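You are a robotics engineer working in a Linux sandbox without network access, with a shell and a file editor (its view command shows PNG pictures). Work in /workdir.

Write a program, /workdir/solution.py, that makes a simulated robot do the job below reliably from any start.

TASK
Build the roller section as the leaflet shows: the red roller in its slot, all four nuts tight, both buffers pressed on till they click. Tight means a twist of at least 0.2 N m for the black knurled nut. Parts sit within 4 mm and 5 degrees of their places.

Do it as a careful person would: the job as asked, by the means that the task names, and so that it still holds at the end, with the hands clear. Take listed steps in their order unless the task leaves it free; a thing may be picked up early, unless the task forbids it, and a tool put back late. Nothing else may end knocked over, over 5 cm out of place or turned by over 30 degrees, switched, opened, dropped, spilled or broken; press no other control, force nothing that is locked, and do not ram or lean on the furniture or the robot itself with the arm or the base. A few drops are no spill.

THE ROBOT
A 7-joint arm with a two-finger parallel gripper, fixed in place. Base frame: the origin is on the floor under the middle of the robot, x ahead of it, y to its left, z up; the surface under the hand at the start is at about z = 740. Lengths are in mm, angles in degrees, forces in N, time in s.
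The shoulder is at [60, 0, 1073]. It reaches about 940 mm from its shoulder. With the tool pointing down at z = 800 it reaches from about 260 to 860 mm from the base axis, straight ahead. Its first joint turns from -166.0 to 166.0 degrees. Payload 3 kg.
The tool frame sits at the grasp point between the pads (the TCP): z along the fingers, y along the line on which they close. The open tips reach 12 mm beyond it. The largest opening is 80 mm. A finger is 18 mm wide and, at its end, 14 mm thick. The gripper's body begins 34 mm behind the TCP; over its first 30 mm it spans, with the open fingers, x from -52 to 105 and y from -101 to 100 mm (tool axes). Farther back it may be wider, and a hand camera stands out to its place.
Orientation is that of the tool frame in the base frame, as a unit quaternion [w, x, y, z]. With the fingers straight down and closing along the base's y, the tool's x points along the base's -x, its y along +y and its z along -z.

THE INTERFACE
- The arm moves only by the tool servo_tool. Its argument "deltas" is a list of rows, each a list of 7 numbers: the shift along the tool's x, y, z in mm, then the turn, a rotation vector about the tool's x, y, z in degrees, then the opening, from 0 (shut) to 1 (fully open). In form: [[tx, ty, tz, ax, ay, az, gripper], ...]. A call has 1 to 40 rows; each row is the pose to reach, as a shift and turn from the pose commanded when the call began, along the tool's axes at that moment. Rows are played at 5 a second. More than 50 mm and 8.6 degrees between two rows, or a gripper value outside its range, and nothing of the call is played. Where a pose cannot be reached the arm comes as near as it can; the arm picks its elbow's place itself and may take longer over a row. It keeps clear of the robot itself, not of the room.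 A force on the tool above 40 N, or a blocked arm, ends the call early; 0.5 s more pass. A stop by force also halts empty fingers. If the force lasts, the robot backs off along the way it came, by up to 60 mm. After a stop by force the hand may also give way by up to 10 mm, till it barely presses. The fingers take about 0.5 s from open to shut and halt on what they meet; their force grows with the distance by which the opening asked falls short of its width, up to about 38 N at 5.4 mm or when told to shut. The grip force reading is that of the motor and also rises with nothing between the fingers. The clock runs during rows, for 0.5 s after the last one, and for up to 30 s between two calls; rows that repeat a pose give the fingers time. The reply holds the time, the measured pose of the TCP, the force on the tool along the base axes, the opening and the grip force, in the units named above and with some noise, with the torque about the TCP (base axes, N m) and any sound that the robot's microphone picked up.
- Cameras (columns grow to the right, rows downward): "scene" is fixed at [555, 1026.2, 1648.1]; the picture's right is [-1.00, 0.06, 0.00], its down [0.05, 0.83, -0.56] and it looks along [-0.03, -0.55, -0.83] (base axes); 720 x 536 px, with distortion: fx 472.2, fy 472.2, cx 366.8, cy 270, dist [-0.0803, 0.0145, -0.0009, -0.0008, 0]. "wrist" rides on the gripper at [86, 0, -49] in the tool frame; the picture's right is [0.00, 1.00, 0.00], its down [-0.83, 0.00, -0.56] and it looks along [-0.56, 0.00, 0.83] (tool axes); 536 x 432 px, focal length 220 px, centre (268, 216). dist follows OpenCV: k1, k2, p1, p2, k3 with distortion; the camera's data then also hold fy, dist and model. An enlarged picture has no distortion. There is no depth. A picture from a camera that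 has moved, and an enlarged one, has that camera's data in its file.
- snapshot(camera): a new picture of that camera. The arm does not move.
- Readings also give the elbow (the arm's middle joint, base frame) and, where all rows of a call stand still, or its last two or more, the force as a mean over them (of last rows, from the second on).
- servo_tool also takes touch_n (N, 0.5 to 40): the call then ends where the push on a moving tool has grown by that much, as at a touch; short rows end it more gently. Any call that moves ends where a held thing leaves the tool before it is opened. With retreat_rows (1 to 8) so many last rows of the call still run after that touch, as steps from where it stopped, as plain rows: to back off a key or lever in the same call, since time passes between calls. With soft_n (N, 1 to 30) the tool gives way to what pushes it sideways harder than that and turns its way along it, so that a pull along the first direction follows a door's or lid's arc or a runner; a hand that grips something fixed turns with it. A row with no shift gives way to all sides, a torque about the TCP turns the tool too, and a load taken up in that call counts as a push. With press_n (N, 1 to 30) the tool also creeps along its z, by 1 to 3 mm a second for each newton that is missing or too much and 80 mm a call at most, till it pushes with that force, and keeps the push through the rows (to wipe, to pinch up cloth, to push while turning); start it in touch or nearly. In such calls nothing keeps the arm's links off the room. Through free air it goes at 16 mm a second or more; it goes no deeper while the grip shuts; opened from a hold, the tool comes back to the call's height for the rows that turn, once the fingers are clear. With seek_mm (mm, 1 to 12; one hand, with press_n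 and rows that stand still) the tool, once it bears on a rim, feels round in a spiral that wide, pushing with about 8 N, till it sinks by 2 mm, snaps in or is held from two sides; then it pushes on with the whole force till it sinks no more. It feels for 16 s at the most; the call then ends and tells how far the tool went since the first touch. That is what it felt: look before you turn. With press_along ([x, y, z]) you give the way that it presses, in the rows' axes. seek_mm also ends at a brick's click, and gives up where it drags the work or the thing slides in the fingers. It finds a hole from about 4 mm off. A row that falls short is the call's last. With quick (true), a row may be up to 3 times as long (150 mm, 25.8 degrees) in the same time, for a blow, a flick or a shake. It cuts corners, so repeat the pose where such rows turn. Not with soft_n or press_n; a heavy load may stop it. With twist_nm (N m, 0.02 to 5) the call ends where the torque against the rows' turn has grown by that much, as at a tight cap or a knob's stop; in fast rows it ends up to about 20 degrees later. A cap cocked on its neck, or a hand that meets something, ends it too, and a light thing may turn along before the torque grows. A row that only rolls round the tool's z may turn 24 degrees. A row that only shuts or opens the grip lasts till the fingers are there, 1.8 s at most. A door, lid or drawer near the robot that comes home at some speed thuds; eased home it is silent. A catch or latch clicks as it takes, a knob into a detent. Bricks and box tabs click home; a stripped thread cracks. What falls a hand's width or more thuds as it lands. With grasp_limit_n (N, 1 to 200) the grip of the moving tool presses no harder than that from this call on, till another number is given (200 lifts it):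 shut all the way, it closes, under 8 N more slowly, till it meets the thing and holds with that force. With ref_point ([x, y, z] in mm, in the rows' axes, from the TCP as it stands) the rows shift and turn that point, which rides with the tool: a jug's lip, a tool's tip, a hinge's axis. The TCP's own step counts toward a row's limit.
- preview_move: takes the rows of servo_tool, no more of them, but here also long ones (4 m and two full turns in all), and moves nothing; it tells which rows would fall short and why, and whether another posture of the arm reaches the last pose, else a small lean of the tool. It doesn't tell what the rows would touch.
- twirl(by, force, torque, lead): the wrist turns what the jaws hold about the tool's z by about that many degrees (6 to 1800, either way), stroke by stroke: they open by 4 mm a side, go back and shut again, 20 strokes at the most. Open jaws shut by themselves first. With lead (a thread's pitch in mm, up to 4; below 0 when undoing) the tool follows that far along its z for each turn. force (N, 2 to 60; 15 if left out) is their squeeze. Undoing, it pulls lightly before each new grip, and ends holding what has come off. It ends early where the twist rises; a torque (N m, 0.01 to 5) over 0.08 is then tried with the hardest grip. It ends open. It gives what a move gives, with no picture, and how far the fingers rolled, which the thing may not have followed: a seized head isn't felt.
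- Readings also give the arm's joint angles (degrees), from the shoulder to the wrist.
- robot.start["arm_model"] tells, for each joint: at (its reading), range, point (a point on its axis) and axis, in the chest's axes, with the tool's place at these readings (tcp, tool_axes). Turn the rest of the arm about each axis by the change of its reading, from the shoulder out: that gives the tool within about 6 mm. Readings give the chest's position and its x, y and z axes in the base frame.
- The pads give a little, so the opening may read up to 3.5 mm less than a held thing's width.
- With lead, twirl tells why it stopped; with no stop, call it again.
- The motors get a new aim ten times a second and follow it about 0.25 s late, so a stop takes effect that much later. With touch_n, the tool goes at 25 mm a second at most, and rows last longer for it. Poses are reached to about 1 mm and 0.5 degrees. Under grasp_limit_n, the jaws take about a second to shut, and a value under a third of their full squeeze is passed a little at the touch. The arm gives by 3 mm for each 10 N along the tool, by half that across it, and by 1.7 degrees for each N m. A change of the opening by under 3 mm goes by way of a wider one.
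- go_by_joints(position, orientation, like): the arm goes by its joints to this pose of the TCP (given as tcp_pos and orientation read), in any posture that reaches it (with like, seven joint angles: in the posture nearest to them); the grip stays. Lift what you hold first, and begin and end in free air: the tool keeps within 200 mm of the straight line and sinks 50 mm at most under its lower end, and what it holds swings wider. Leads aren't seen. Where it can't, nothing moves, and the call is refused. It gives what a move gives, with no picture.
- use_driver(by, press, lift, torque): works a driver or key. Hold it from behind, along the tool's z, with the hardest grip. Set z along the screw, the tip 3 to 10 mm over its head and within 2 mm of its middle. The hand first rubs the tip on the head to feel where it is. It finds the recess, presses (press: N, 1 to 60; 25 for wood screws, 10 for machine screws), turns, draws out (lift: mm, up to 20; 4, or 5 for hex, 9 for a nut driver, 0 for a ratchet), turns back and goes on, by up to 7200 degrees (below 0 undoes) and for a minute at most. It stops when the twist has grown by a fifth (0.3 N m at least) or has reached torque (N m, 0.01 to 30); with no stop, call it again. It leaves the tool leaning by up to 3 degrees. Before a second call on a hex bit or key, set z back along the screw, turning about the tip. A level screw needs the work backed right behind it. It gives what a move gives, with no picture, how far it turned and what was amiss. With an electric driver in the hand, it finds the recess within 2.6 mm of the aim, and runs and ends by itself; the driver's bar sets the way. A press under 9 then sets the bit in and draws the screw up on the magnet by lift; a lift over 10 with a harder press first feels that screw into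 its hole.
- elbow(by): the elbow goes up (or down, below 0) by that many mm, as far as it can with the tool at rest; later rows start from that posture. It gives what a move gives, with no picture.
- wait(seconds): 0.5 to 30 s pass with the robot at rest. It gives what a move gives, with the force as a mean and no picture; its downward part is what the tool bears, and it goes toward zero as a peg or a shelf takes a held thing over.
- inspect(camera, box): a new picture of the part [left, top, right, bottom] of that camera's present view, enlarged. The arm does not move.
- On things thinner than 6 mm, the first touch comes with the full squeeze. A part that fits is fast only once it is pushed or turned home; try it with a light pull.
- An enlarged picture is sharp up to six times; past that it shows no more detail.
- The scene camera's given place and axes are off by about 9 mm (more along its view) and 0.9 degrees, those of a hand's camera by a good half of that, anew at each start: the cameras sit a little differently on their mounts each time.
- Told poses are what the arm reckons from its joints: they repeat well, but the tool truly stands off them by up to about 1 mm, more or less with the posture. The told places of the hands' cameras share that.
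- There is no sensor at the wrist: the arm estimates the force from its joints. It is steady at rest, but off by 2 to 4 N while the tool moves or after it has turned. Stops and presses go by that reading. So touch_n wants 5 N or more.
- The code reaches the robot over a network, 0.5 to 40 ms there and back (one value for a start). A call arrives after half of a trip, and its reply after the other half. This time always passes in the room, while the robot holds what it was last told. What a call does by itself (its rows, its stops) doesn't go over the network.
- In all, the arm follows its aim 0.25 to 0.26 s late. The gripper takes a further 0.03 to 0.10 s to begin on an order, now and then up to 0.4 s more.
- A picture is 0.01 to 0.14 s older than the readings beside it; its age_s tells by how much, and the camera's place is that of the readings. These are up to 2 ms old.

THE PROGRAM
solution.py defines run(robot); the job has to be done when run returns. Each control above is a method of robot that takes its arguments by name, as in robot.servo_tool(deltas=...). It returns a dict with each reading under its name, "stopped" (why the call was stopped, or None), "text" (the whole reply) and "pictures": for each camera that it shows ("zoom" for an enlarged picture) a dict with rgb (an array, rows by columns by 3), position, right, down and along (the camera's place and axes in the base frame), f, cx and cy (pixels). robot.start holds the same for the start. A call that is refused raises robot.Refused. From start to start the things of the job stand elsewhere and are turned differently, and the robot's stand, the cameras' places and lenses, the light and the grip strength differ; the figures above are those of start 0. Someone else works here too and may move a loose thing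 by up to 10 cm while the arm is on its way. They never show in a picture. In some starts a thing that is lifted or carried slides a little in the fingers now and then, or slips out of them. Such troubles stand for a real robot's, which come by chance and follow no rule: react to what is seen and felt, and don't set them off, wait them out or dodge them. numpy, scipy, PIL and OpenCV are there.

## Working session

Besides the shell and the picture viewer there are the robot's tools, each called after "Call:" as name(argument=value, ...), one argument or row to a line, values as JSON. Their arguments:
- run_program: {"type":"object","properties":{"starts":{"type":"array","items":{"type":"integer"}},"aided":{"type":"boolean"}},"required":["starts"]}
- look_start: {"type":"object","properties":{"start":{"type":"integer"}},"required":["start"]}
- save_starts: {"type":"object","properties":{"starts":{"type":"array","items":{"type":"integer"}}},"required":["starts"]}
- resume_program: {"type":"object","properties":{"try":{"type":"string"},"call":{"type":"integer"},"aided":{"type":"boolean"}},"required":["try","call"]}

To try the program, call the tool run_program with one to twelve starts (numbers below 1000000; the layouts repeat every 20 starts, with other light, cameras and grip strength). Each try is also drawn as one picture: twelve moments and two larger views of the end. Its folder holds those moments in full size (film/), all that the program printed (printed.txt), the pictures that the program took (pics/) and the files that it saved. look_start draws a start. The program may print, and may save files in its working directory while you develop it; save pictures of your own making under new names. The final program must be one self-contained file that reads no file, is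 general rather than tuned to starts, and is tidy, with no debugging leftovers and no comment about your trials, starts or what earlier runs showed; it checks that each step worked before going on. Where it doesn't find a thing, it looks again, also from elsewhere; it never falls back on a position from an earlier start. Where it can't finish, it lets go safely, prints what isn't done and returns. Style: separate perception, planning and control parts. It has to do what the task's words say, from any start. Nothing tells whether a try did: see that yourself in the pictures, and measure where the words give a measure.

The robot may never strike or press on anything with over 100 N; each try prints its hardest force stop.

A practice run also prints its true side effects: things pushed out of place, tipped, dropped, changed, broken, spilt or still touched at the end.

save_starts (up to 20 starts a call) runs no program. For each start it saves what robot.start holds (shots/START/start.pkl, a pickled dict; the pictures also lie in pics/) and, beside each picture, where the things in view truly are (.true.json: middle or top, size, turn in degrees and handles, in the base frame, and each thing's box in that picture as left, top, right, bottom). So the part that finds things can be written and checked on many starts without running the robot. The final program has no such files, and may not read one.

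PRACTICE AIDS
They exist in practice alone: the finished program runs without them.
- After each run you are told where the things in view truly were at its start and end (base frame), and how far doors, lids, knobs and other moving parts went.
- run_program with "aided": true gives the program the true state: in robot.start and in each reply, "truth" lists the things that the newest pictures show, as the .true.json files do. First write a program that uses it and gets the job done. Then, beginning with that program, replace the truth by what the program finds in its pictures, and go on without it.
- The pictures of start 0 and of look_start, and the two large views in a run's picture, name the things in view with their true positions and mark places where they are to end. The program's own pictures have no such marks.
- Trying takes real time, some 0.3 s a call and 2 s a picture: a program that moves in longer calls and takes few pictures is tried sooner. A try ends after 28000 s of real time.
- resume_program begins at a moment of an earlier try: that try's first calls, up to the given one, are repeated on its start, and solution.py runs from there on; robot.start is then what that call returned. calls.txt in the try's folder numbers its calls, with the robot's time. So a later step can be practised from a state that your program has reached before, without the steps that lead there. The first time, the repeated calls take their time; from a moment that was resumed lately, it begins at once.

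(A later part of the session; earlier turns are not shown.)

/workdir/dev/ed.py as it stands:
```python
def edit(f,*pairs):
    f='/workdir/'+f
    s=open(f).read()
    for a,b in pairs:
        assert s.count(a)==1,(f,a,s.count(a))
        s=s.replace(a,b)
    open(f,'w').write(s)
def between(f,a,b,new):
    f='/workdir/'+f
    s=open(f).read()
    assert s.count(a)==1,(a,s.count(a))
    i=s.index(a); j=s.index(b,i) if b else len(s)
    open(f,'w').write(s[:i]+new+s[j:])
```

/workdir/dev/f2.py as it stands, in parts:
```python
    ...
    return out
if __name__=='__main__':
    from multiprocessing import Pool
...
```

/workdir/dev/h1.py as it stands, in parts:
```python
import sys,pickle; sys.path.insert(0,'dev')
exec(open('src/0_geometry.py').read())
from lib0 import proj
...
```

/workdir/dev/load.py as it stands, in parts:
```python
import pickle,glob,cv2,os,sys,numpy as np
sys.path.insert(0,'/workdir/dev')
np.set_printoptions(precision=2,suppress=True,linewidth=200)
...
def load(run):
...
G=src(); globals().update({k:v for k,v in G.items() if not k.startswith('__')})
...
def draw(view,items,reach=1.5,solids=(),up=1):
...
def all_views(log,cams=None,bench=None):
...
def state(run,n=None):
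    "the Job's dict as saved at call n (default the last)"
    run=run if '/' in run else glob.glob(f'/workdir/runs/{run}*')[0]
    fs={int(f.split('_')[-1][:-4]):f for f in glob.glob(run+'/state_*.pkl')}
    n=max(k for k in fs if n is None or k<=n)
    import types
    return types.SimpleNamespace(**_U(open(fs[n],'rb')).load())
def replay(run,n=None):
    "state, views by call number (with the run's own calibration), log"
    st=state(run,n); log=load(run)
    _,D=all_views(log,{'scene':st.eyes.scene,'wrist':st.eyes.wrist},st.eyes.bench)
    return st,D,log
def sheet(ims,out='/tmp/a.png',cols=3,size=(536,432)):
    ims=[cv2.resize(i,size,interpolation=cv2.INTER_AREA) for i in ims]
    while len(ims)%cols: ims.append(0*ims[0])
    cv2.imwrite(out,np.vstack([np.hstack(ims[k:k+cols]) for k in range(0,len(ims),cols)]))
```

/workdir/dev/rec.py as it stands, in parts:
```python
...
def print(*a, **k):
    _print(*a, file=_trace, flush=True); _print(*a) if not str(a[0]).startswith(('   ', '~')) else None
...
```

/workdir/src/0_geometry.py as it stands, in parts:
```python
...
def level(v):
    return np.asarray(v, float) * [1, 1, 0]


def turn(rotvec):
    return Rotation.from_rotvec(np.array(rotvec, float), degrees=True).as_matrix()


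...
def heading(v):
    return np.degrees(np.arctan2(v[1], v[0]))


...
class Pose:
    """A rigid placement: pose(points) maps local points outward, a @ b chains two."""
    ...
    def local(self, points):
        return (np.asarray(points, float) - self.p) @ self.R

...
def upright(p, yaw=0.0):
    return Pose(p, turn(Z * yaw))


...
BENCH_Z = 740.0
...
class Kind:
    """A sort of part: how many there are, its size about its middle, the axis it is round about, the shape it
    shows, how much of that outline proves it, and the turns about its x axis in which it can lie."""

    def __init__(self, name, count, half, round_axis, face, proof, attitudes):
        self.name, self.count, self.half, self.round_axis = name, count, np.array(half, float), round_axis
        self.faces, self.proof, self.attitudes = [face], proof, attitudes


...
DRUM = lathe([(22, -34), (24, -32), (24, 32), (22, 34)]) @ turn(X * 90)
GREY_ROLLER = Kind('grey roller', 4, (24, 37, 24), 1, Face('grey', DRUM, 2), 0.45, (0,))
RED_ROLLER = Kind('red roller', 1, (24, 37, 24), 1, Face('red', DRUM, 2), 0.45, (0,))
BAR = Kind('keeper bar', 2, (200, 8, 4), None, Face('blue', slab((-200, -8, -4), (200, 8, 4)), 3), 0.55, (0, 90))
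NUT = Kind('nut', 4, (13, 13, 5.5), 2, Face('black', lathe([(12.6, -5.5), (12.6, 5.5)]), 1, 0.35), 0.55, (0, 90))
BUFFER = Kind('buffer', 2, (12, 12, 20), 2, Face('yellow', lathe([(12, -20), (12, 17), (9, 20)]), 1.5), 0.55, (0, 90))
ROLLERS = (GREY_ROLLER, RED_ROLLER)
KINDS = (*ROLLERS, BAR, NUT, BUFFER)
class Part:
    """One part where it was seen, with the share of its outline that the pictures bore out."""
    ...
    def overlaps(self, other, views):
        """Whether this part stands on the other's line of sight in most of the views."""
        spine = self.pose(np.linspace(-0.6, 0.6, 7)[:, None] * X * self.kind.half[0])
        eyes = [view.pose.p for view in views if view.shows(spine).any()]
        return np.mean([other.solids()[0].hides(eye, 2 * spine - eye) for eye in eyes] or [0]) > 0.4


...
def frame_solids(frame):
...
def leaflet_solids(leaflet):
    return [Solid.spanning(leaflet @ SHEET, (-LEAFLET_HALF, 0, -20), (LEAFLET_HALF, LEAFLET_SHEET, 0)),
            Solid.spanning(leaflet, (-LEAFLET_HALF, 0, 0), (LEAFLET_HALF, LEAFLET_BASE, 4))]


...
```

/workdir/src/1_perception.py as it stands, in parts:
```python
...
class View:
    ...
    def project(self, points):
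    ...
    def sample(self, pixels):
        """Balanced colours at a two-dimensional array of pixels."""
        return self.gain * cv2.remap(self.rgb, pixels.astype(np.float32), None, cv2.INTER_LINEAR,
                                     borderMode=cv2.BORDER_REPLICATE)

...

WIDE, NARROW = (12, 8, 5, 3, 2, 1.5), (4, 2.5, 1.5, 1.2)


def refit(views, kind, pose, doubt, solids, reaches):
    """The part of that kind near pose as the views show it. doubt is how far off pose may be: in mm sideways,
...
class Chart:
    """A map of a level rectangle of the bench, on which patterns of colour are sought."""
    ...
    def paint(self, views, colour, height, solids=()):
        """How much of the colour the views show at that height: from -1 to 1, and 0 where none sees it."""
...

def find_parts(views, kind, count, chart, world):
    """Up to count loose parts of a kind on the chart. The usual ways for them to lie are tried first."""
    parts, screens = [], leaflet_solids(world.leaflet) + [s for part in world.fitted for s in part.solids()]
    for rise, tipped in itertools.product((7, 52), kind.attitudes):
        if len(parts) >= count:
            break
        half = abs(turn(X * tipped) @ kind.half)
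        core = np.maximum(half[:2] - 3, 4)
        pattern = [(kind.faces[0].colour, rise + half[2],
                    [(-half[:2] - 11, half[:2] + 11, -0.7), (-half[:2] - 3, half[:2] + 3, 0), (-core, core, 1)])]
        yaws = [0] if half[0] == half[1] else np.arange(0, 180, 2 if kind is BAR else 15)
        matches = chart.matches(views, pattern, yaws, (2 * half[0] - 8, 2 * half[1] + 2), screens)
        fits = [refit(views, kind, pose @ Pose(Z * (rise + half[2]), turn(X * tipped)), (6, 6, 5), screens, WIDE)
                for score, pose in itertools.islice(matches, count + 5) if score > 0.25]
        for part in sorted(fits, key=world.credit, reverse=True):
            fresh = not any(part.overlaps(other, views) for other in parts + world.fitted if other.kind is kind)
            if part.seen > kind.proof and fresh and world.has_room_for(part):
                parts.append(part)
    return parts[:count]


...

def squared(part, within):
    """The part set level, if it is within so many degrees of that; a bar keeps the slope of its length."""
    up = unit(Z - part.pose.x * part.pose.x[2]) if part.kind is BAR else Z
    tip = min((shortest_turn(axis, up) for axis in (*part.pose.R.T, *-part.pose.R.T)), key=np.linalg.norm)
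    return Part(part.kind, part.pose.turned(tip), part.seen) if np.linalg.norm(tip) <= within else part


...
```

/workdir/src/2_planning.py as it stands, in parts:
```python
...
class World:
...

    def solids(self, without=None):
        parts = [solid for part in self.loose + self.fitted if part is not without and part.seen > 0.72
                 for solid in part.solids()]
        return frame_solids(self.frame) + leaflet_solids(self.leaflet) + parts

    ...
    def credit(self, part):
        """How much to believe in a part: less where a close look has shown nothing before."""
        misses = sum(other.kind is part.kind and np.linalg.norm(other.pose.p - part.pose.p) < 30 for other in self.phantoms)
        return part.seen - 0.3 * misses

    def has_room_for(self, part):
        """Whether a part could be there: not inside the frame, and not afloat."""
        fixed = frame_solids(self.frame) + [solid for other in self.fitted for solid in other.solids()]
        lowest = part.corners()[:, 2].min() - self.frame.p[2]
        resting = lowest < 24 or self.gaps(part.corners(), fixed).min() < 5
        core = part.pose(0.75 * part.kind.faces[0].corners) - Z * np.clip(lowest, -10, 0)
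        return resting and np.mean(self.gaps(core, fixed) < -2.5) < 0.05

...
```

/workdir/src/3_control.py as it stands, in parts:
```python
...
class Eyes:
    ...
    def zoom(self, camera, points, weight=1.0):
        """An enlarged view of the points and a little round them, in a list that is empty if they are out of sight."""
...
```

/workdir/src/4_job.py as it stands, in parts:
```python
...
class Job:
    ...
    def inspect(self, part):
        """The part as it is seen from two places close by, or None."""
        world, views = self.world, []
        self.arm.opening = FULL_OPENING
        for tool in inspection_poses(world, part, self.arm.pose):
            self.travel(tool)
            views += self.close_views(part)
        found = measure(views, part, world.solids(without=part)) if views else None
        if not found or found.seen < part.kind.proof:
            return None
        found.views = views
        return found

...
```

```bash
cd /workdir; for s in 21 25 27; do echo == $s; grep -A3 "DROP\|find_parts\|measure " runs/032_start$s/trace.txt | grep "DROP\|~     grey\|measure " | tail -22 | cut -c1-140; done; cat dev/v.py
```

```text
== 21
~ measure grey roller [ 704.13 -396.31  769.87] x[-0.01  1.    0.  ] z[0. 0. 1.] seen 0.84 (0.1s)
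DROP roller 2 at [ 704. -207.  861.]
~     grey roller [ 554.37 -429.49  769.59] x[-0.03  1.   -0.  ] z[-0.05 -0.    1.  ] seen 0.73
~     grey roller [ 554.03 -292.67  770.33] x[ 0.01  1.   -0.  ] z[0.01 0.   1.  ] seen 0.70
~     grey roller [ 700.08 -249.03  809.98] x[ 0.04  1.   -0.  ] z[ 0.05 -0.    1.  ] seen 0.48 (2.3s)
~ measure grey roller [ 700.51 -247.74  809.8 ] x[0.07 1.   0.  ] z[-0.23  0.01  0.97] seen 0.28 (0.1s)
~     grey roller [ 554.74 -292.69  769.42] x[ 0.01  1.   -0.  ] z[0.01 0.   1.  ] seen 0.75
~     grey roller [ 554.74 -428.26  769.97] x[ 0.01 -1.   -0.  ] z[ 0.01 -0.    1.  ] seen 0.66
~     grey roller [ 703.92 -251.79  814.67] x[ 0.01  1.   -0.  ] z[ 0.02 -0.    1.  ] seen 0.49 (1.7s)
~ measure grey roller [ 706.19 -249.    815.81] x[ 0.02  1.   -0.  ] z[ 0. -0.  1.] seen 0.19 (0.1s)
~     grey roller [ 554.46 -292.56  770.24] x[ 0.01  1.   -0.  ] z[0.02 0.   1.  ] seen 0.73
~     grey roller [ 554.5  -428.82  770.14] x[-0.03  1.   -0.  ] z[-0.06 -0.    1.  ] seen 0.68
~     grey roller [ 718.85 -269.41  768.84] x[-0.99 -0.12  0.01] z[-0.01  0.11  0.99] seen 0.51 (2.5s)
~ measure grey roller [ 719.42 -282.81  787.83] x[-1.   -0.03  0.  ] z[ 0.01 -0.1   1.  ] seen 0.34 (0.1s)
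~     grey roller [ 554.67 -292.77  769.08] x[ 0.01  1.   -0.  ] z[0. 0. 1.] seen 0.75
~     grey roller [ 554.63 -428.53  769.45] x[ 0.01 -1.   -0.  ] z[ 0. -0.  1.] seen 0.64
~     grey roller [ 703.91 -251.79  813.98] x[ 0.01  1.   -0.  ] z[ 0.01 -0.    1.  ] seen 0.50 (3.4s)
~ measure grey roller [ 705.94 -249.34  814.28] x[-0.01  1.   -0.  ] z[-0.  0.  1.] seen 0.29 (0.1s)
~     grey roller [ 554.5  -292.47  770.55] x[ 0.01  1.   -0.  ] z[0.02 0.   1.  ] seen 0.79
~     grey roller [ 554.45 -428.98  770.33] x[-0.02  1.   -0.  ] z[-0.05 -0.    1.  ] seen 0.71
~     grey roller [ 718.56 -269.41  768.64] x[-1.  -0.1  0. ] z[-0.    0.09  1.  ] seen 0.48 (1.2s)
~ measure grey roller [ 719.05 -282.61  787.58] x[-1.   -0.02  0.  ] z[ 0.01 -0.09  1.  ] seen 0.34 (0.0s)
== 25
~     grey roller [826.04 170.51 770.34] x[-0.71  0.7  -0.  ] z[-0.01 -0.01  1.  ] seen 0.85
~     grey roller [598.68 186.23 770.3 ] x[-0.71  0.71 -0.  ] z[0.01 0.01 1.  ] seen 0.72
~     grey roller [696.14  89.17 769.64] x[-0.71  0.71 -0.  ] z[0. 0. 1.] seen 0.71 (1.8s)
~ measure grey roller [826.56 170.41 772.31] x[-0.71  0.71  0.  ] z[-0. -0.  1.] seen 0.90 (0.1s)
~     grey roller [649.71 348.78 782.84] x[-0.7   0.71 -0.  ] z[0.01 0.01 1.  ] seen 0.87
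~     grey roller [825.56 170.38 769.72] x[-0.71  0.71 -0.  ] z[-0. -0.  1.] seen 0.80
~     grey roller [598.7  186.69 770.32] x[-0.71  0.71 -0.  ] z[0.01 0.01 1.  ] seen 0.73
~ measure grey roller [649.79 348.72 782.49] x[-0.71  0.71 -0.  ] z[-0. -0.  1.] seen 0.95 (0.1s)
~ measure grey roller [826.14 170.57 770.34] x[-0.71  0.71 -0.  ] z[-0. -0.  1.] seen 0.92 (0.1s)
DROP roller 2 at [771. 226. 813.]
~     grey roller [826.54 170.7  770.2 ] x[-0.71  0.7  -0.  ] z[-0.01 -0.01  1.  ] seen 0.86
~     grey roller [598.63 186.09 770.23] x[-0.7   0.71 -0.  ] z[0.01 0.01 1.  ] seen 0.77
~     grey roller [695.54  88.62 769.23] x[-0.68  0.73 -0.  ] z[0.01 0.01 1.  ] seen 0.68 (1.7s)
~ measure grey roller [826.71 171.1  771.07] x[-0.71  0.71  0.  ] z[-0. -0.  1.] seen 0.91 (0.1s)
~     grey roller [827.25 171.53 769.52] x[-0.71  0.7  -0.  ] z[-0. -0.  1.] seen 0.84
~     grey roller [598.93 186.64 770.27] x[-0.7   0.71 -0.  ] z[0.01 0.01 1.  ] seen 0.71
~     grey roller [694.72  89.86 770.24] x[-0.71  0.7  -0.  ] z[0.02 0.02 1.  ] seen 0.65 (1.0s)
~ measure grey roller [827.62 172.04 771.38] x[-0.71  0.71  0.  ] z[-0. -0.  1.] seen 0.91 (0.1s)
~ measure grey roller [598.95 186.35 771.33] x[-0.7   0.71  0.  ] z[-0. -0.  1.] seen 0.68 (0.0s)
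DROP roller 3 at [561. 425. 845.]
~     grey roller [695.69  88.75 769.4 ] x[-0.67  0.74 -0.  ] z[0.02 0.02 1.  ] seen 0.70 (4.2s)
~ measure grey roller [694.79  90.17 770.84] x[-0.71  0.71  0.  ] z[0. 0. 1.] seen 0.80 (0.0s)
== 27
~     grey roller [ 704.6  -279.78  791.58] x[-0.01  1.   -0.  ] z[-0.01  0.    1.  ] seen 0.89 (3.6s)
~ measure grey roller [ 704.66 -280.03  790.06] x[-0.01  1.    0.  ] z[-0. -0.  1.] seen 0.94 (0.1s)
~     grey roller [ 554.58 -292.33  769.49] x[-0.  1. -0.] z[-0.02  0.    1.  ] seen 0.83
~     grey roller [ 554.69 -428.29  769.29] x[-0.01  1.   -0.  ] z[-0.01  0.    1.  ] seen 0.79
~     grey roller [ 872.4  -622.38  774.4 ] x[-0.  1. -0.] z[-0.01  0.    1.  ] seen 0.64 (1.1s)
~ measure grey roller [ 554.85 -292.48  769.92] x[ 0.  1. -0.] z[ 0. -0.  1.] seen 0.64 (0.1s)
~ measure grey roller [ 554.84 -428.27  769.76] x[-0.  1. -0.] z[0. 0. 1.] seen 0.78 (0.1s)
DROP roller 3 at [ 657. -195.  860.]
~     grey roller [ 615.84 -278.78  764.57] x[-0.98  0.22 -0.  ] z[-0.  0.  1.] seen 0.85
~     grey roller [ 706.48 -275.23  797.4 ] x[-0.16  0.99  0.01] z[-0.16 -0.03  0.99] seen 0.64 (6.1s)
~ measure grey roller [ 704.68 -280.06  790.5 ] x[-0.01  1.    0.  ] z[-0. -0.  1.] seen 0.97 (0.1s)
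~     grey roller [ 618.44 -276.16  769.26] x[-0.96  0.27 -0.  ] z[-0.03 -0.1   1.  ] seen 0.75
~     grey roller [ 884.85 -622.87  774.11] x[ 0.  1. -0.] z[-0.01  0.    1.  ] seen 0.57 (2.2s)
~     grey roller [ 615.91 -278.63  764.51] x[-0.98  0.22 -0.  ] z[-0.    0.01  1.  ] seen 0.85
~     grey roller [ 704.62 -279.76  791.49] x[-0.01  1.   -0.  ] z[0.01 0.   1.  ] seen 0.89 (3.9s)
~ measure grey roller [ 704.67 -280.12  790.02] x[-0.01  1.    0.  ] z[0. 0. 1.] seen 0.96 (0.1s)
~     grey roller [ 618.12 -276.7   768.6 ] x[-0.96  0.27  0.  ] z[-0.03 -0.12  0.99] seen 0.76
~     grey roller [ 791.34 -620.83  776.07] x[ 0.  1. -0.] z[-0.  0.  1.] seen 0.49 (1.8s)
~ measure grey roller [ 792.79 -620.47  776.8 ] x[ 0.  1. -0.] z[-0.  0.  1.] seen 0.02 (0.0s)
~     grey roller [ 615.92 -278.46  765.15] x[-0.98  0.21  0.  ] z[-0.   -0.03  1.  ] seen 0.84
~     grey roller [ 707.67 -291.71  766.37] x[-1.   -0.02 -0.  ] z[-0.    0.06  1.  ] seen 0.47 (1.8s)
~ measure grey roller [ 705.09 -281.82  768.6 ] x[-1. -0.  0.] z[ 0.   -0.3   0.95] seen 0.32 (0.0s)
from load import *
import sys
st,D,log=replay(sys.argv[1],int(sys.argv[2]))
ks=[int(a) for a in sys.argv[3:]]
sheet([np.clip(D[k].rgb[...,::-1],0,255).astype(np.uint8) for k in ks if k in D],cols=3 if len(ks)>4 else 2, size=(536,432) if len(ks)>4 else (720,560))
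print([ (k,D[k].camera.name) for k in ks if k in D])
```

```bash
cd /workdir; python3 - <<'E'
import cv2,glob,numpy as np
ims=[]
for s,k in ((21,-3),(22,-3),(24,-3),(25,-1),(27,-3),(25,-8)):
    fs=sorted(glob.glob(f'runs/032_start{s}/pics/*wrist.png')); f=fs[k]; im=cv2.imread(f); cv2.putText(im,f[9:],(5,20),0,.6,(0,0,255),2); ims.append(im)
cv2.imwrite('/tmp/a.png',np.vstack([np.hstack(ims[:3]),np.hstack(ims[3:])]))
E
```

```text
(no output)
```

View /tmp/a.png

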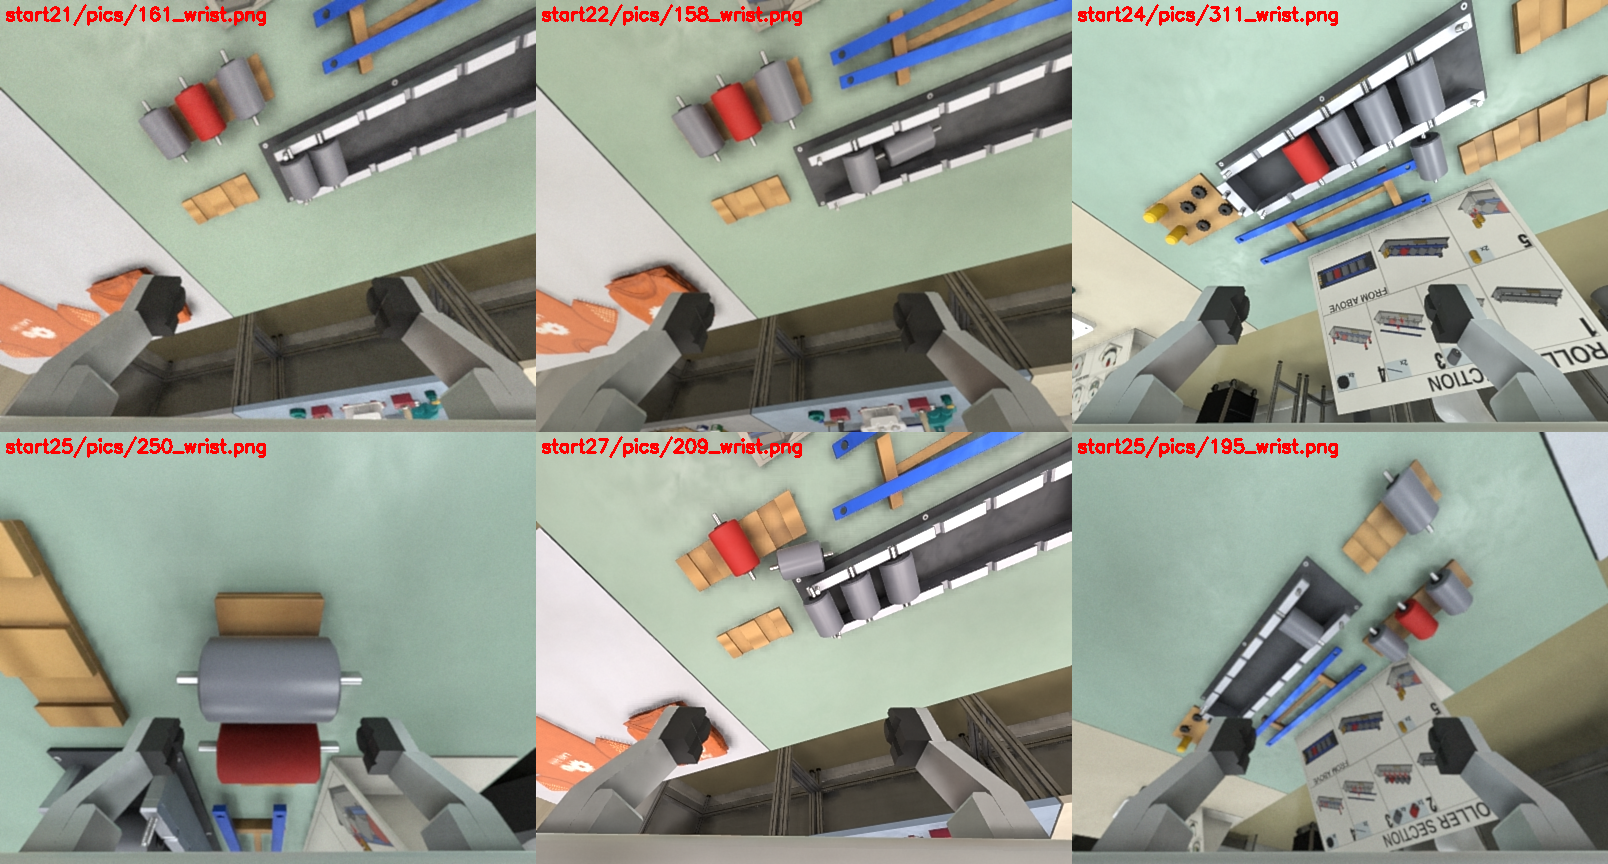

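```bash
cd /workdir; python3 - <<'E'
import cv2,glob,numpy as np
ims=[]
for s in (21,22,24,25,26,27,28):
    fs=sorted(glob.glob(f'runs/031_start{s}/pics/*zoom.png'))
    for f in fs[-4:]:
        im=cv2.resize(cv2.imread(f),(268,216),interpolation=cv2.INTER_AREA); cv2.putText(im,f[14:-9],(5,15),0,.45,(0,0,255),1); ims.append(im)
ims+= [0*ims[0]]*(30-len(ims))
cv2.imwrite('/tmp/a.png',np.vstack([np.hstack(ims[k:k+6]) for k in range(0,30,6)]))
E
```

```text
(no output)
```

View /tmp/a.png

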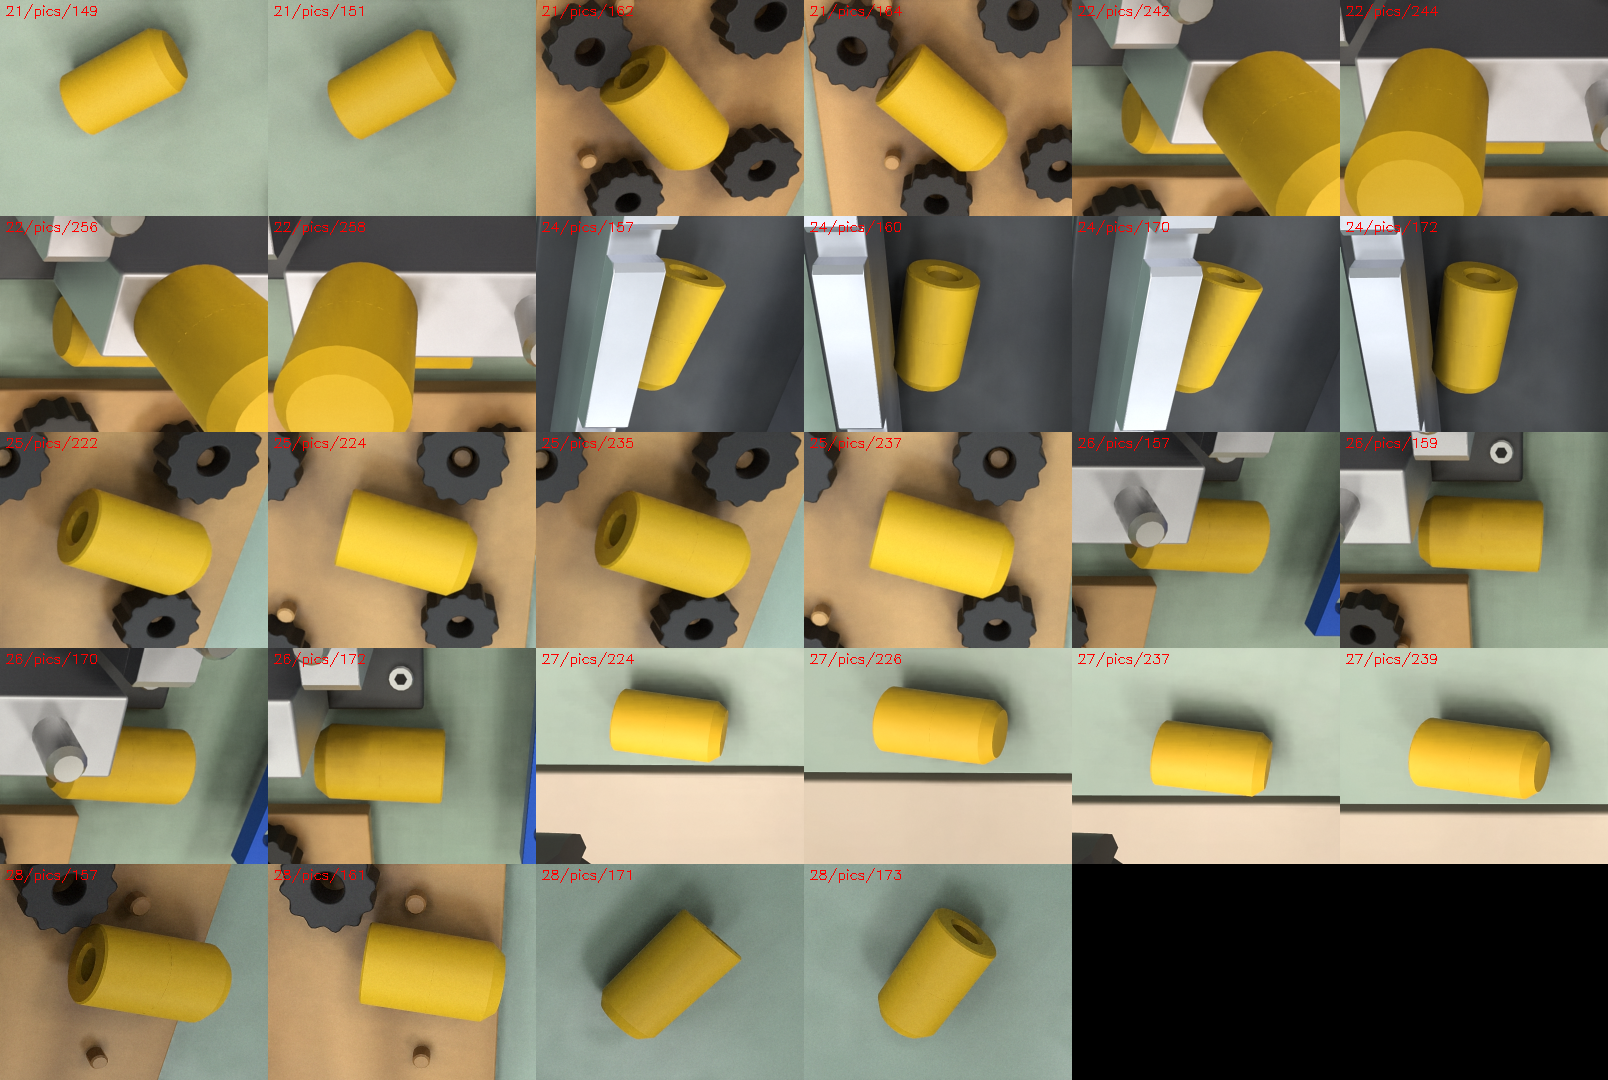

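```bash
cd /workdir; python3 - <<'E'
import pickle
st=pickle.load(open('shots/1000/start.pkl','rb')); m=st['arm_model']
for j in m['joints'] if isinstance(m,dict) and 'joints' in m else [m]: print(j)
E
cat > /tmp/e.py <<'E'
import sys; sys.path.insert(0,'/workdir/dev')
from ed import *
between('src/1_perception.py','def find_parts(','def squared(','''def candidates(views, kind, count, chart, world):
    """Yields, for each level and attitude in which a part of the kind can lie, the likeliest few on the chart."""
    screens = leaflet_solids(world.leaflet) + [solid for part in world.fitted for solid in part.solids()]
    for rise, tipped in itertools.product(LEVELS, kind.attitudes):
        half = abs(turn(X * tipped) @ kind.half)
        core = np.maximum(half[:2] - 3, 4)
        pattern = [(kind.faces[0].colour, rise + half[2],
                    [(-half[:2] - 11, half[:2] + 11, -0.7), (-half[:2] - 3, half[:2] + 3, 0), (-core, core, 1)])]
        yaws = [0] if half[0] == half[1] else np.arange(0, 180, 2 if kind is BAR else 15)
        matches = chart.matches(views, pattern, yaws, (2 * half[0] - 8, 2 * half[1] + 2), screens)
        fits = [refit(views, kind, pose @ Pose(Z * (rise + half[2]), turn(X * tipped)), (6, 6, 5), screens, WIDE)
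                for score, pose in itertools.islice(matches, count) if score > 0.15]
        yield [part for part in fits if part.seen > kind.proof and world.has_room_for(part)]


def find_parts(views, kind, count, chart, world):
    """Up to count loose parts of a kind. The usual ways for them to lie are tried first."""
    pool, parts = [], []
    for more in candidates(views, kind, count + 7, chart, world) if count else ():
        pool, parts = sorted(pool + more, key=world.credit, reverse=True), []
        for part in pool:
            if not any(part.overlaps(other, views) for other in parts + world.fitted if other.kind is kind):
                parts.append(part)
        if len(parts) >= count and world.credit(parts[count - 1]) > kind.sure:
            break
    return parts[:count]


def measure(views, part, world):
    """A loose part's pose from close views. If it does not lie as it seemed to, the spot is searched afresh."""
    kind, solids = part.kind, world.solids(without=part)

    def best_fit(guesses):
        turns = {BAR: (0, 90), BUFFER: (0, 180)}.get(kind, (0,))
        starts = [squared(Part(kind, guess.pose @ Pose(R=turn(X * angle))), 45 if kind is BAR else 10)
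                  for guess in guesses for angle in turns]
        fits = [refit(views, kind, start.pose, (5, 5, 4), solids, WIDE)
                for start in starts if kind is not BUFFER or start.pose.z[2] > -0.7]
        return max(fits, key=lambda fit: fit.seen)

    found = best_fit([part])
    if found.seen < kind.sure and kind is not BAR:
        spot = Chart(upright((*part.pose.p[:2], BENCH_Z)), (2.5 * max(kind.half),) * 2, 2)
        others = [other for more in candidates(views, kind, 2, spot, world) for other in more
                  if np.linalg.norm(level(other.pose.p - part.pose.p)) < 30]
        found = best_fit([part, *others])
    return squared(found, 12 if kind is BAR else 4)


''')
edit('src/1_perception.py',
('''WIDE, NARROW = (12, 8, 5, 3, 2, 1.5), (4, 2.5, 1.5, 1.2)
''','''WIDE, NARROW = (12, 8, 5, 3, 2, 1.5), (4, 2.5, 1.5, 1.2)
# How high above the bench a loose part's underside may be: on a holder, hung between the rails, on top of the frame.
LEVELS = (7, 24, 52)
'''))
edit('src/0_geometry.py',
('''    shows, how much of that outline proves it, and the turns about its x axis in which it can lie."""

    def __init__(self, name, count, half, round_axis, face, proof, attitudes):''','''    shows, how much of that outline proves it and how much leaves no doubt about its pose, and the turns about
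    its x axis in which it can lie."""

    def __init__(self, name, count, half, round_axis, face, proof, sure, attitudes):'''),
('self.faces, self.proof, self.attitudes = [face], proof, attitudes','self.faces, self.proof, self.sure, self.attitudes = [face], proof, sure, attitudes'),
("2), 0.45, (0,))\nRED","2), 0.45, 0.65, (0,))\nRED"),
("2), 0.45, (0,))\nBAR","2), 0.45, 0.8, (0,))\nBAR"),
("3), 0.55, (0, 90))","3), 0.55, 0.7, (0, 90))"),
("0.35), 0.55, (0, 90))","0.35), 0.55, 0.85, (0, 90))"),
("1.5), 0.55, (0, 90))","1.5), 0.55, 0.9, (0, 90))"))
edit('src/4_job.py',('measure(views, part, world.solids(without=part)) if','measure(views, part, world) if'))
E
python3 /tmp/e.py
cat > dev/fp.py <<'E'
"offline: find_parts on the last survey of a run"
from load import *
import time
def last_survey(run,back=0):
    st,D,log=replay(run)
    sc=[i for i,v in D.items() if not v.camera.on_hand and not v.zoom]
    i=sc[-1-back]; w=[k for k,v in D.items() if v.camera.on_hand and not v.zoom and k<i][-3:]
    return st,[D[k] for k in w+[i]],D,log
def go(a):
    run,kind,back=a
    st,views,D,log=last_survey(run,back); world=st.world; kind=G[kind]; world.phantoms=[]
    t=time.time()
    parts=find_parts(views,kind,kind.count-sum(p.kind is kind for p in world.fitted),Chart(world.frame,(620,400),3),world)
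    return f'{run} {back} {time.time()-t:.1f}s '+' | '.join(f'{p.pose.p.round()} {heading(p.pose.x):.0f} up{(p.pose.R.T@Z).round(1)} {p.seen:.2f}' for p in parts)
if __name__=='__main__':
    from multiprocessing import Pool
    jobs=[(f'032_start{s}','GREY_ROLLER',b) for s in (21,22,24,25,27) for b in (0,1)]+[(f'031_start{s}','BUFFER',b) for s in (21,22,23,24,25,26,27,28) for b in (0,1)]
    with Pool(2) as p:
        for o in p.imap(go,jobs): print(o)
E
cd dev; OMP_NUM_THREADS=1 python3 fp.py
```

```text
{'at': [57.75, -20.16, 1.15, 150.75, 0.47, 49.45, 58.47], 'range': [[-164.0, 164.0], [-99.0, 99.0], [-164.0, 164.0], [6.0, 174.0], [-164.0, 164.0], [-33.0, 179.0], [-209.0, 119.0]], 'point': [[60.0, 0.0, 0.0], [60.0, 0.0, 0.0], [1.9, -92.1, 296.6], [41.8, -25.7, 325.1], [221.6, 269.0, 137.8], [221.6, 269.0, 137.8], [267.6, 344.0, 30.8]], 'axis': [[0.0, 0.0, 1.0], [-0.8457, 0.5336, 0.0], [-0.1839, -0.2914, 0.9388], [-0.8556, 0.5175, -0.0069], [0.3968, 0.6474, -0.6507], [-0.8529, 0.5221, -0.0007], [0.0002, -0.001, -1.0]], 'slides': [False, False, False, False, False, False, False], 'tcp': [267.6, 343.9, -69.2], 'tool_axes': [[-1.0, -0.001, -0.0002], [-0.001, 1.0, -0.001], [0.0002, -0.001, -1.0]]}
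032_start21 0 2.4s [ 554. -292.  771.] 90 up[-0.  0.  1.] 0.77 | [ 555. -428.  772.] 92 up[-0.  -0.1  1. ] 0.72 | [ 712. -264.  790.] 90 up[-0.  0.  1.] 0.71
032_start21 1 3.0s [ 555. -293.  769.] 89 up[-0.  0.  1.] 0.76 | [ 701. -263.  790.] 90 up[-0.  0.  1.] 0.73 | [ 555. -428.  770.] 91 up[-0. -0.  1.] 0.65
032_start22 0 3.3s [599. 187. 770.] 134 up[0. 0. 1.] 0.83 | [695.  90. 770.] 133 up[-0.  0.  1.] 0.75 | [590. 397. 767.] -131 up[0.  0.1 1. ] 0.55
032_start22 1 1.1s [599. 187. 770.] 135 up[ 0. -0.  1.] 0.78 | [583. 393. 776.] -133 up[0. 0. 1.] 0.72 | [695.  90. 770.] 136 up[0. 0. 1.] 0.68
032_start24 0 1.2s [565. 284. 764.] 133 up[ 0. -0.  1.] 0.75
032_start24 1 1.4s [566. 284. 764.] -48 up[0. 0. 1.] 0.74
032_start25 0 3.4s [696.  89. 769.] 133 up[-0.  0.  1.] 0.69
032_start25 1 1.0s [827. 172. 770.] 135 up[-0. -0.  1.] 0.85 | [599. 187. 770.] 135 up[-0.  0.  1.] 0.72
032_start27 0 3.5s [ 616. -278.  765.] 168 up[ 0. -0.  1.] 0.83 | [ 707. -275.  797.] 99 up[ 0.  -0.2  1. ] 0.64
032_start27 1 2.1s [ 702. -280.  791.] 90 up[-0.  0.  1.] 0.82 | [ 618. -277.  769.] 164 up[-0.  -0.1  1. ] 0.76
031_start21 0 3.0s [834. 140. 753.] 120 up[-0.  1.  0.] 0.98 | [726. 236. 762.] -133 up[0. 1. 0.] 0.91
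031_start21 1 4.6s [835. 140. 752.] 119 up[ 0.   1.  -0.1] 1.00 | [726. 237. 763.] -128 up[ 0.   1.  -0.1] 0.84
031_start22 0 4.7s [400. 615. 752.] 135 up[0. 1. 0.] 0.59
031_start22 1 4.4s [400. 614. 752.] 136 up[-0.  1.  0.] 0.68
031_start23 0 0.7s [667. 863. 767.] 136 up[ 0.3 -0.1  1. ] 0.97
031_start23 1 1.5s [668. 864. 752.] -136 up[0. 1. 0.] 0.93
031_start24 0 4.7s [401. 639. 758.] -148 up[0.  1.  0.3] 0.80 | [503. 525. 758.] -146 up[-0.  1. -0.] 0.73
031_start24 1 4.9s [400. 639. 758.] -150 up[-0.   0.9  0.3] 0.84 | [502. 525. 759.] -145 up[0. 1. 0.] 0.83
031_start25 0 1.5s [334. 659. 760.] -63 up[ 0.  1. -0.] 0.92
031_start25 1 1.5s [334. 659. 761.] -63 up[0.  1.  0.1] 0.98
031_start26 0 4.5s [549. 832. 752.] -119 up[ 0.  1. -0.] 0.98 | [352. 572. 753.] 134 up[0.  1.  0.1] 0.77
031_start26 1 4.7s [351. 570. 753.] -49 up[ 0.   1.  -0.1] 0.95 | [549. 832. 752.] -118 up[-0.  1.  0.] 0.85
031_start27 0 1.5s [825. 425. 752.] -100 up[-0.  1.  0.] 1.00
031_start27 1 1.5s [825. 425. 752.] 82 up[-0.  1. -0.] 0.90
031_start28 0 3.1s [286. 679. 760.] 126 up[0. 1. 0.] 0.91 | [ 11. 566. 749.] -153 up[-0.   1.  -0.2] 0.90
031_start28 1 4.5s [ 13. 564. 752.] -168 up[-0.  1. -0.] 1.00 | [286. 679. 759.] 123 up[0. 1. 0.] 0.88
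```

```bash
cd /workdir/dev; cat > t1.py <<'E'
from fp import *
ims=[]
for run,p,yaw in (('032_start25',(547,454,770),-118),('032_start22',(587,396,770),-129)):
    st,views,D,log=last_survey(run,0); world=st.world
    chart=Chart(world.frame,(260,100),2)
    pt=chart.paint(views,'grey',31); ims.append(cv2.cvtColor(((pt.T+1)*127).astype(np.uint8),cv2.COLOR_GRAY2BGR))
    screens=leaflet_solids(world.leaflet)+[s for q in world.fitted for s in q.solids()]
    for sol in (screens,screens+frame_solids(world.frame)):
        f=refit(views,GREY_ROLLER,upright(p,yaw),(6,6,5),sol,WIDE); print(f.pose.p,heading(f.pose.x),f.seen,world.has_room_for(f))
    for v in views:
        c=v.project(np.array(p,float)).astype(int); im=draw(v,[(upright(p,yaw),GREY_ROLLER.faces)],3,sol,up=4)
        im=cv2.copyMakeBorder(im,400,400,400,400,0); ims.append(im[c[1]*4+200:c[1]*4+600,c[0]*4+200:c[0]*4+600])
        print('  rgb',v.sample(v.project(np.array([[p[0],p[1],p[2]+15.]]))[None]))
sheet(ims,cols=5,size=(320,320))
E
python3 t1.py
```

```text
[545.53 456.18 766.39] -126.63025524860801 0.28113879003558717 True
[555.03 452.97 762.09] -106.77816073458457 0.2830687830687831 True
  rgb [[[0.68 0.68 0.7 ]]]
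  rgb [[[0.4  0.4  0.42]]]
  rgb [[[0.59 0.6  0.61]]]
  rgb [[[0.41 0.41 0.43]]]
[587.12 396.9  770.88] -127.01740141228362 0.6089494163424124 True
[587.09 396.74 770.74] -127.87350420999111 0.7700534759358288 True
  rgb [[[0.81 0.81 0.82]]]
  rgb [[[0.82 0.82 0.83]]]
  rgb [[[0.85 0.85 0.86]]]
  rgb [[[0.81 0.81 0.82]]]
```

View /tmp/a.png

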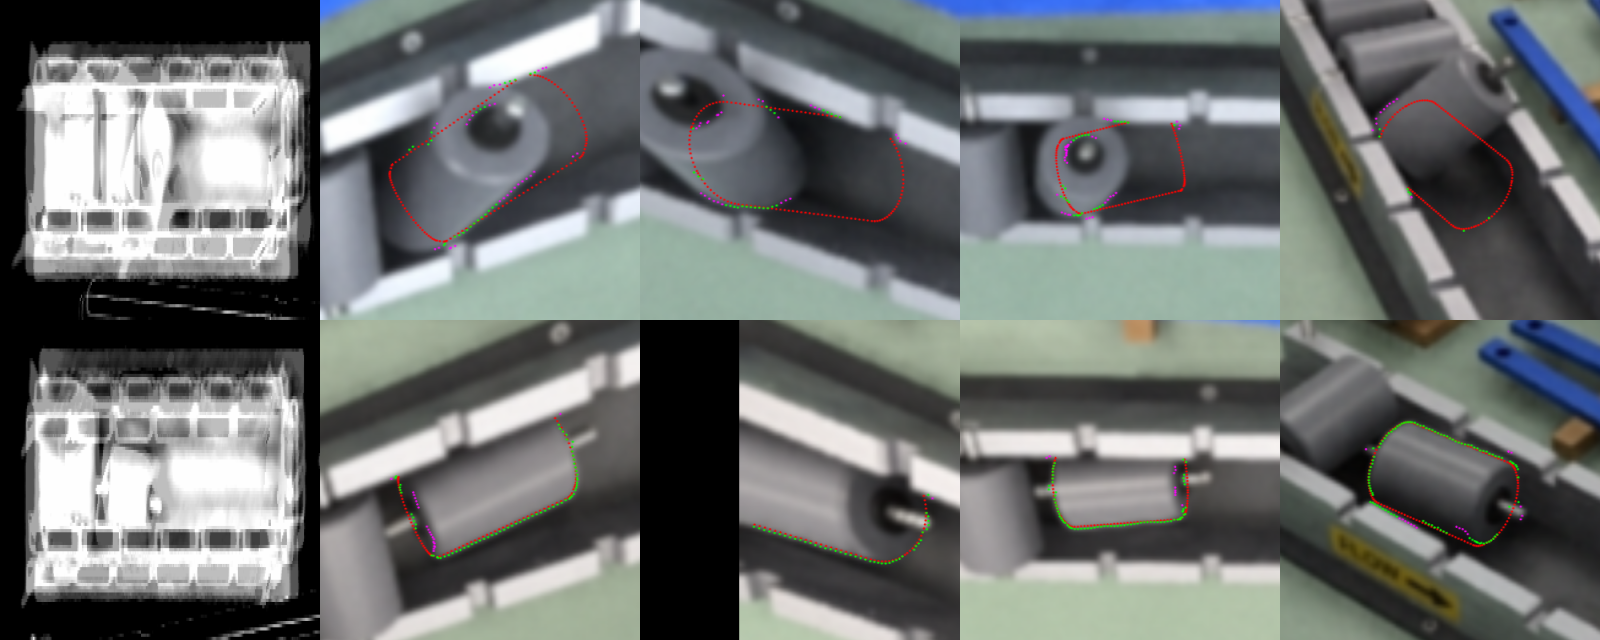

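```bash
cd /workdir; cat > /tmp/e.py <<'E'
import sys; sys.path.insert(0,'/workdir/dev')
from ed import *
edit('src/0_geometry.py',("0.45, 0.65, (0,))","0.45, 0.65, (0, 90))"),("0.45, 0.8, (0,))","0.45, 0.8, (0, 90))"))
edit('src/1_perception.py',
("    screens = leaflet_solids(world.leaflet) + [solid for part in world.fitted for solid in part.solids()]\n",
 "    screens = leaflet_solids(world.leaflet) + world.assembly()\n    colour = 'lit grey' if kind is GREY_ROLLER else kind.faces[0].colour\n"),
("pattern = [(kind.faces[0].colour, rise","pattern = [(colour, rise"),
("    'wood':","    'lit grey': ((0.47, 1.15, 0.2), (-0.25, 0.09, 0.08), (-0.1, 0.06, 0.04)),\n    'wood':"))
edit('src/2_planning.py',
("        fixed = frame_solids(self.frame) + [solid for other in self.fitted for solid in other.solids()]\n","        fixed = self.assembly()\n"),
("    def solids(self, without=None):","""    def assembly(self):
        return frame_solids(self.frame) + [solid for part in self.fitted for solid in part.solids()]

    def solids(self, without=None):"""))
E
python3 /tmp/e.py; cd dev; OMP_NUM_THREADS=1 python3 fp.py | head -12
cat > fp0.py <<'E'
"offline: first stock-taking of runs, against the result used then"
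from load import *
import time
def go(run):
    fs=sorted(int(f.split('_')[-1][:-4]) for f in glob.glob(run+'/state_*.pkl'))
    if not fs: return run
    st=state(run,fs[0]); log=load(run)[:fs[0]+1]
    _,D=all_views(log,{'scene':st.eyes.scene,'wrist':st.eyes.wrist},st.eyes.bench)
    views=[v for v in D.values() if v.camera.on_hand and not v.zoom][:3]+[[v for v in D.values() if not v.camera.on_hand and not v.zoom][-1]]
    world=st.world; old=world.loose; world.loose=[]; out=run[-11:]; t=time.time()
    for kind in KINDS:
        parts=find_parts(views,kind,kind.count,Chart(world.frame,(620,400),3),world); out+=' |'
        for p in parts:
            d=min([np.linalg.norm(p.pose.p-o.pose.p) for o in old if o.kind is kind] or [999])
            out+=f' {p.seen:.2f}'+(f'(d{d:.0f} {world.frame.local(p.pose.p).round()})' if d>5 else '')
        if len(parts)<kind.count: out+=' MISSING'
    return out+' %.0fs'%(time.time()-t)
if __name__=='__main__':
    from multiprocessing import Pool
    with Pool(2) as p:
        for o in p.imap(go,sorted(glob.glob('/workdir/runs/027*')+glob.glob('/workdir/runs/020*'))): print(o)
E
OMP_NUM_THREADS=1 python3 fp0.py
```

```text
032_start21 0 4.6s [ 709. -264.  790.] 90 up[-0.  0.  1.] 0.80 | [ 554. -292.  771.] 90 up[-0.  0.  1.] 0.77 | [ 555. -428.  772.] 92 up[-0.  -0.1  1. ] 0.72
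032_start21 1 7.7s [ 554. -293.  769.] 89 up[-0. -0.  1.] 0.74 | [ 701. -263.  790.] 90 up[-0.  0.  1.] 0.74 | [ 995. -637.  766.] -100 up[-0.  -0.1  1. ] 0.47
032_start22 0 8.5s [599. 187. 770.] 134 up[0. 0. 1.] 0.83 | [695.  90. 770.] 133 up[-0.  0.  1.] 0.75 | [583. 395. 778.] -131 up[-0.   0.1  1. ] 0.64
032_start22 1 7.2s [599. 187. 770.] 135 up[ 0. -0.  1.] 0.78 | [582. 391. 774.] -131 up[0.  0.1 1. ] 0.67
032_start24 0 1.6s [565. 284. 764.] 133 up[ 0. -0.  1.] 0.75
032_start24 1 1.8s [566. 284. 764.] 132 up[ 0. -0.  1.] 0.72
032_start25 0 9.5s [687.  93. 789.] 134 up[-0.  0.  1.] 0.57 | [1026.  143.  775.] 140 up[ 0.  -0.1  1. ] 0.50
032_start25 1 8.3s [827. 172. 770.] 135 up[-0. -0.  1.] 0.85 | [597. 191. 780.] 132 up[-0.   0.1  1. ] 0.59
032_start27 0 5.3s [ 705. -280.  791.] 91 up[-0. -0.  1.] 0.92 | [ 616. -278.  765.] 167 up[ 0. -0.  1.] 0.86
032_start27 1 4.5s [ 702. -280.  790.] 91 up[-0. -0.  1.] 0.82 | [ 616. -279.  764.] 168 up[-0.  0.  1.] 0.80
031_start21 0 5.1s [834. 140. 753.] 120 up[-0.  1.  0.] 0.98 | [726. 236. 762.] -133 up[0. 1. 0.] 0.91
031_start21 1 7.8s [835. 140. 752.] 119 up[ 0.   1.  -0.1] 1.00 | [726. 237. 763.] -128 up[ 0.   1.  -0.1] 0.84
020_start21 | 0.88 0.84 MISSING | 0.82 | 0.98 0.94 | 1.00 1.00 0.99 0.97 | 0.99 0.97 14s
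/workdir/runs/020_start24
020_start26 | 0.89 0.87 0.79(d8 [-343.  151.   31.]) 0.78 | 0.91 | 0.97 0.83 | 1.00 1.00 0.99 0.89 | 0.99 0.98 7s
020_start28 | 0.81 0.81 0.79 0.75 | 0.93 | 0.98 0.98 | 1.00 0.98 0.97 0.96 | 1.00 0.99 7s
020_start30 | 0.84 0.81 0.71 0.61(d132 [-136.  260.   36.]) | 0.95 | 0.98 0.86 | 1.00 1.00 1.00 0.99 | 1.00 0.99 15s
020_start31 | 0.90 0.86(d401 [178. 262.  32.]) 0.83 0.81 | 0.93 | 0.99 0.88 | 1.00 1.00 1.00 0.99 | 1.00 0.99 7s
020_start32 | 0.86 0.84 0.83 0.73 | 0.90 | 0.91 0.88 | 1.00 1.00 1.00 0.99 | 1.00 0.99 7s
020_start34 | 0.85 0.81 0.79(d5 [-377.   -0.   32.]) 0.54(d379 [-530. -346.   39.]) | 0.93 | 0.97 0.90 | 1.00 1.00 1.00 0.98 | 1.00 0.99 12s
020_start37 | 0.80 0.79 0.78 0.72 | 0.88 | 0.98 0.96 | 1.00 1.00 0.99 0.99 | 0.99 0.99 7s
020_start42 | 0.87 0.86 0.80 0.79 | 0.94 | 0.90 0.89 | 1.00 0.99 0.98 0.96 | 1.00 0.99 6s
020_start47 | 0.88 0.83 0.81 0.71 | 0.88 | 0.99 0.98 | 1.00 1.00 1.00 0.99 | 0.98 0.97 9s
027_start44 | 0.87 0.84 0.78 0.59(d224 [-540. -155.   42.]) | 0.87 | 0.99 0.84 | 1.00 1.00 0.99 0.98 | 0.99 0.96 13s
027_start49 | 0.80 0.79 0.76 0.70(d232 [-548. -160.   23.]) | 0.90 | 0.99 0.81 | 1.00 0.99 0.97 0.97 | 0.99 0.98 10s
027_start53 | 0.82 0.81 0.80 0.79 | 0.91 | 0.88 0.85 | 1.00 1.00 1.00 0.97 | 1.00 0.99 7s
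027_start55 | 0.83 0.82 0.74 0.54(d367 [-510. -343.   46.]) | 0.84 | 0.97 0.92 | 1.00 1.00 1.00 0.99 | 1.00 0.99 14s
027_start56 | 0.82 0.81 0.79 0.61(d8 [-204.  149.   38.]) | 0.93 | 0.97 0.95 | 1.00 1.00 1.00 0.99 | 1.00 0.99 14s
027_start58 | 0.82 0.81 0.79 0.70(d136 [-342.  150.   30.]) | 0.84 | 0.95 0.90 | 1.00 0.99 0.99 0.98 | 0.98 0.98 10s
027_start59 | 0.84 0.84 0.78 0.45(d137 [-342.  136.   49.]) | 0.84 | 0.95 0.87 | 1.00 1.00 0.99 0.96 | 0.99 0.99 13s
027_start60 | 0.87 0.84 0.73 0.64(d290 [-523. -251.   41.]) | 0.89 | 0.98 0.87 | 1.00 1.00 1.00 0.96 | 1.00 0.94 13s
027_start62 | 0.88 0.79 0.78 0.76 | 0.82 | 0.97 0.87 | 1.00 1.00 0.99 0.96 | 0.99 0.99 6s
/workdir/runs/027_start63
027_start65 | 0.87 0.81 0.64(d6 [-205.  149.   36.]) 0.49(d13 [-343.  163.   30.]) | 0.89 | 0.99 0.88 | 1.00 1.00 1.00 0.99 | 0.99 0.99 13s
027_start67 | 0.88(d5 [-379.    1.   29.]) 0.86 0.82 0.76 | 0.92 | 0.97 0.90 | 1.00 1.00 1.00 1.00 | 0.99 0.98 12s
```

```bash
cd /workdir/dev; cat > t1.py <<'E'
from load import *
ims=[]
for run,p in (('020_start31',(178,262,32)),('027_start49',(-548,-160,23)),('020_start30',(-136,260,36)),('020_start21',(-343,150,30))):
    run='/workdir/runs/'+run
    fs=sorted(int(f.split('_')[-1][:-4]) for f in glob.glob(run+'/state_*.pkl'))
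    st=state(run,fs[0]); log=load(run)[:fs[0]+1]
    _,D=all_views(log,{'scene':st.eyes.scene,'wrist':st.eyes.wrist},st.eyes.bench)
    views=[v for v in D.values() if v.camera.on_hand and not v.zoom][:3]+[[v for v in D.values() if not v.camera.on_hand and not v.zoom][-1]]
    world=st.world; P=world.frame(p)
    chart=Chart(upright(P),(12,12),3)
    fits=[f for m in candidates(views,GREY_ROLLER,2,Chart(upright((*P[:2],740)),(60,60),3),world) for f in m]
    f=max(fits,key=lambda f:f.seen); print(world.frame.local(f.pose.p),f.pose.R.T@Z,f.seen)
    sol=leaflet_solids(world.leaflet)+world.assembly()
    for v in views:
        c=np.clip(v.project(f.pose.p),0,v.size).astype(int); im=draw(v,[(f.pose,GREY_ROLLER.faces)],3,sol,up=3)
        im=cv2.copyMakeBorder(im,400,400,400,400,0); ims.append(im[c[1]*3+200:c[1]*3+600,c[0]*3+200:c[0]*3+600])
sheet(ims,cols=4,size=(300,300))
E
python3 t1.py
```

```text
[178.14 262.37  32.22] [ 0.   -0.02  1.  ] 0.8591549295774648
[-545.16 -239.05   24.93] [-0.   -0.01  1.  ] 0.75
[-141.41  255.14   45.67] [ 0.23  0.96 -0.15] 0.5978835978835979
[-343.52  151.06   29.53] [-0.   -0.01  1.  ] 0.6573033707865169
```

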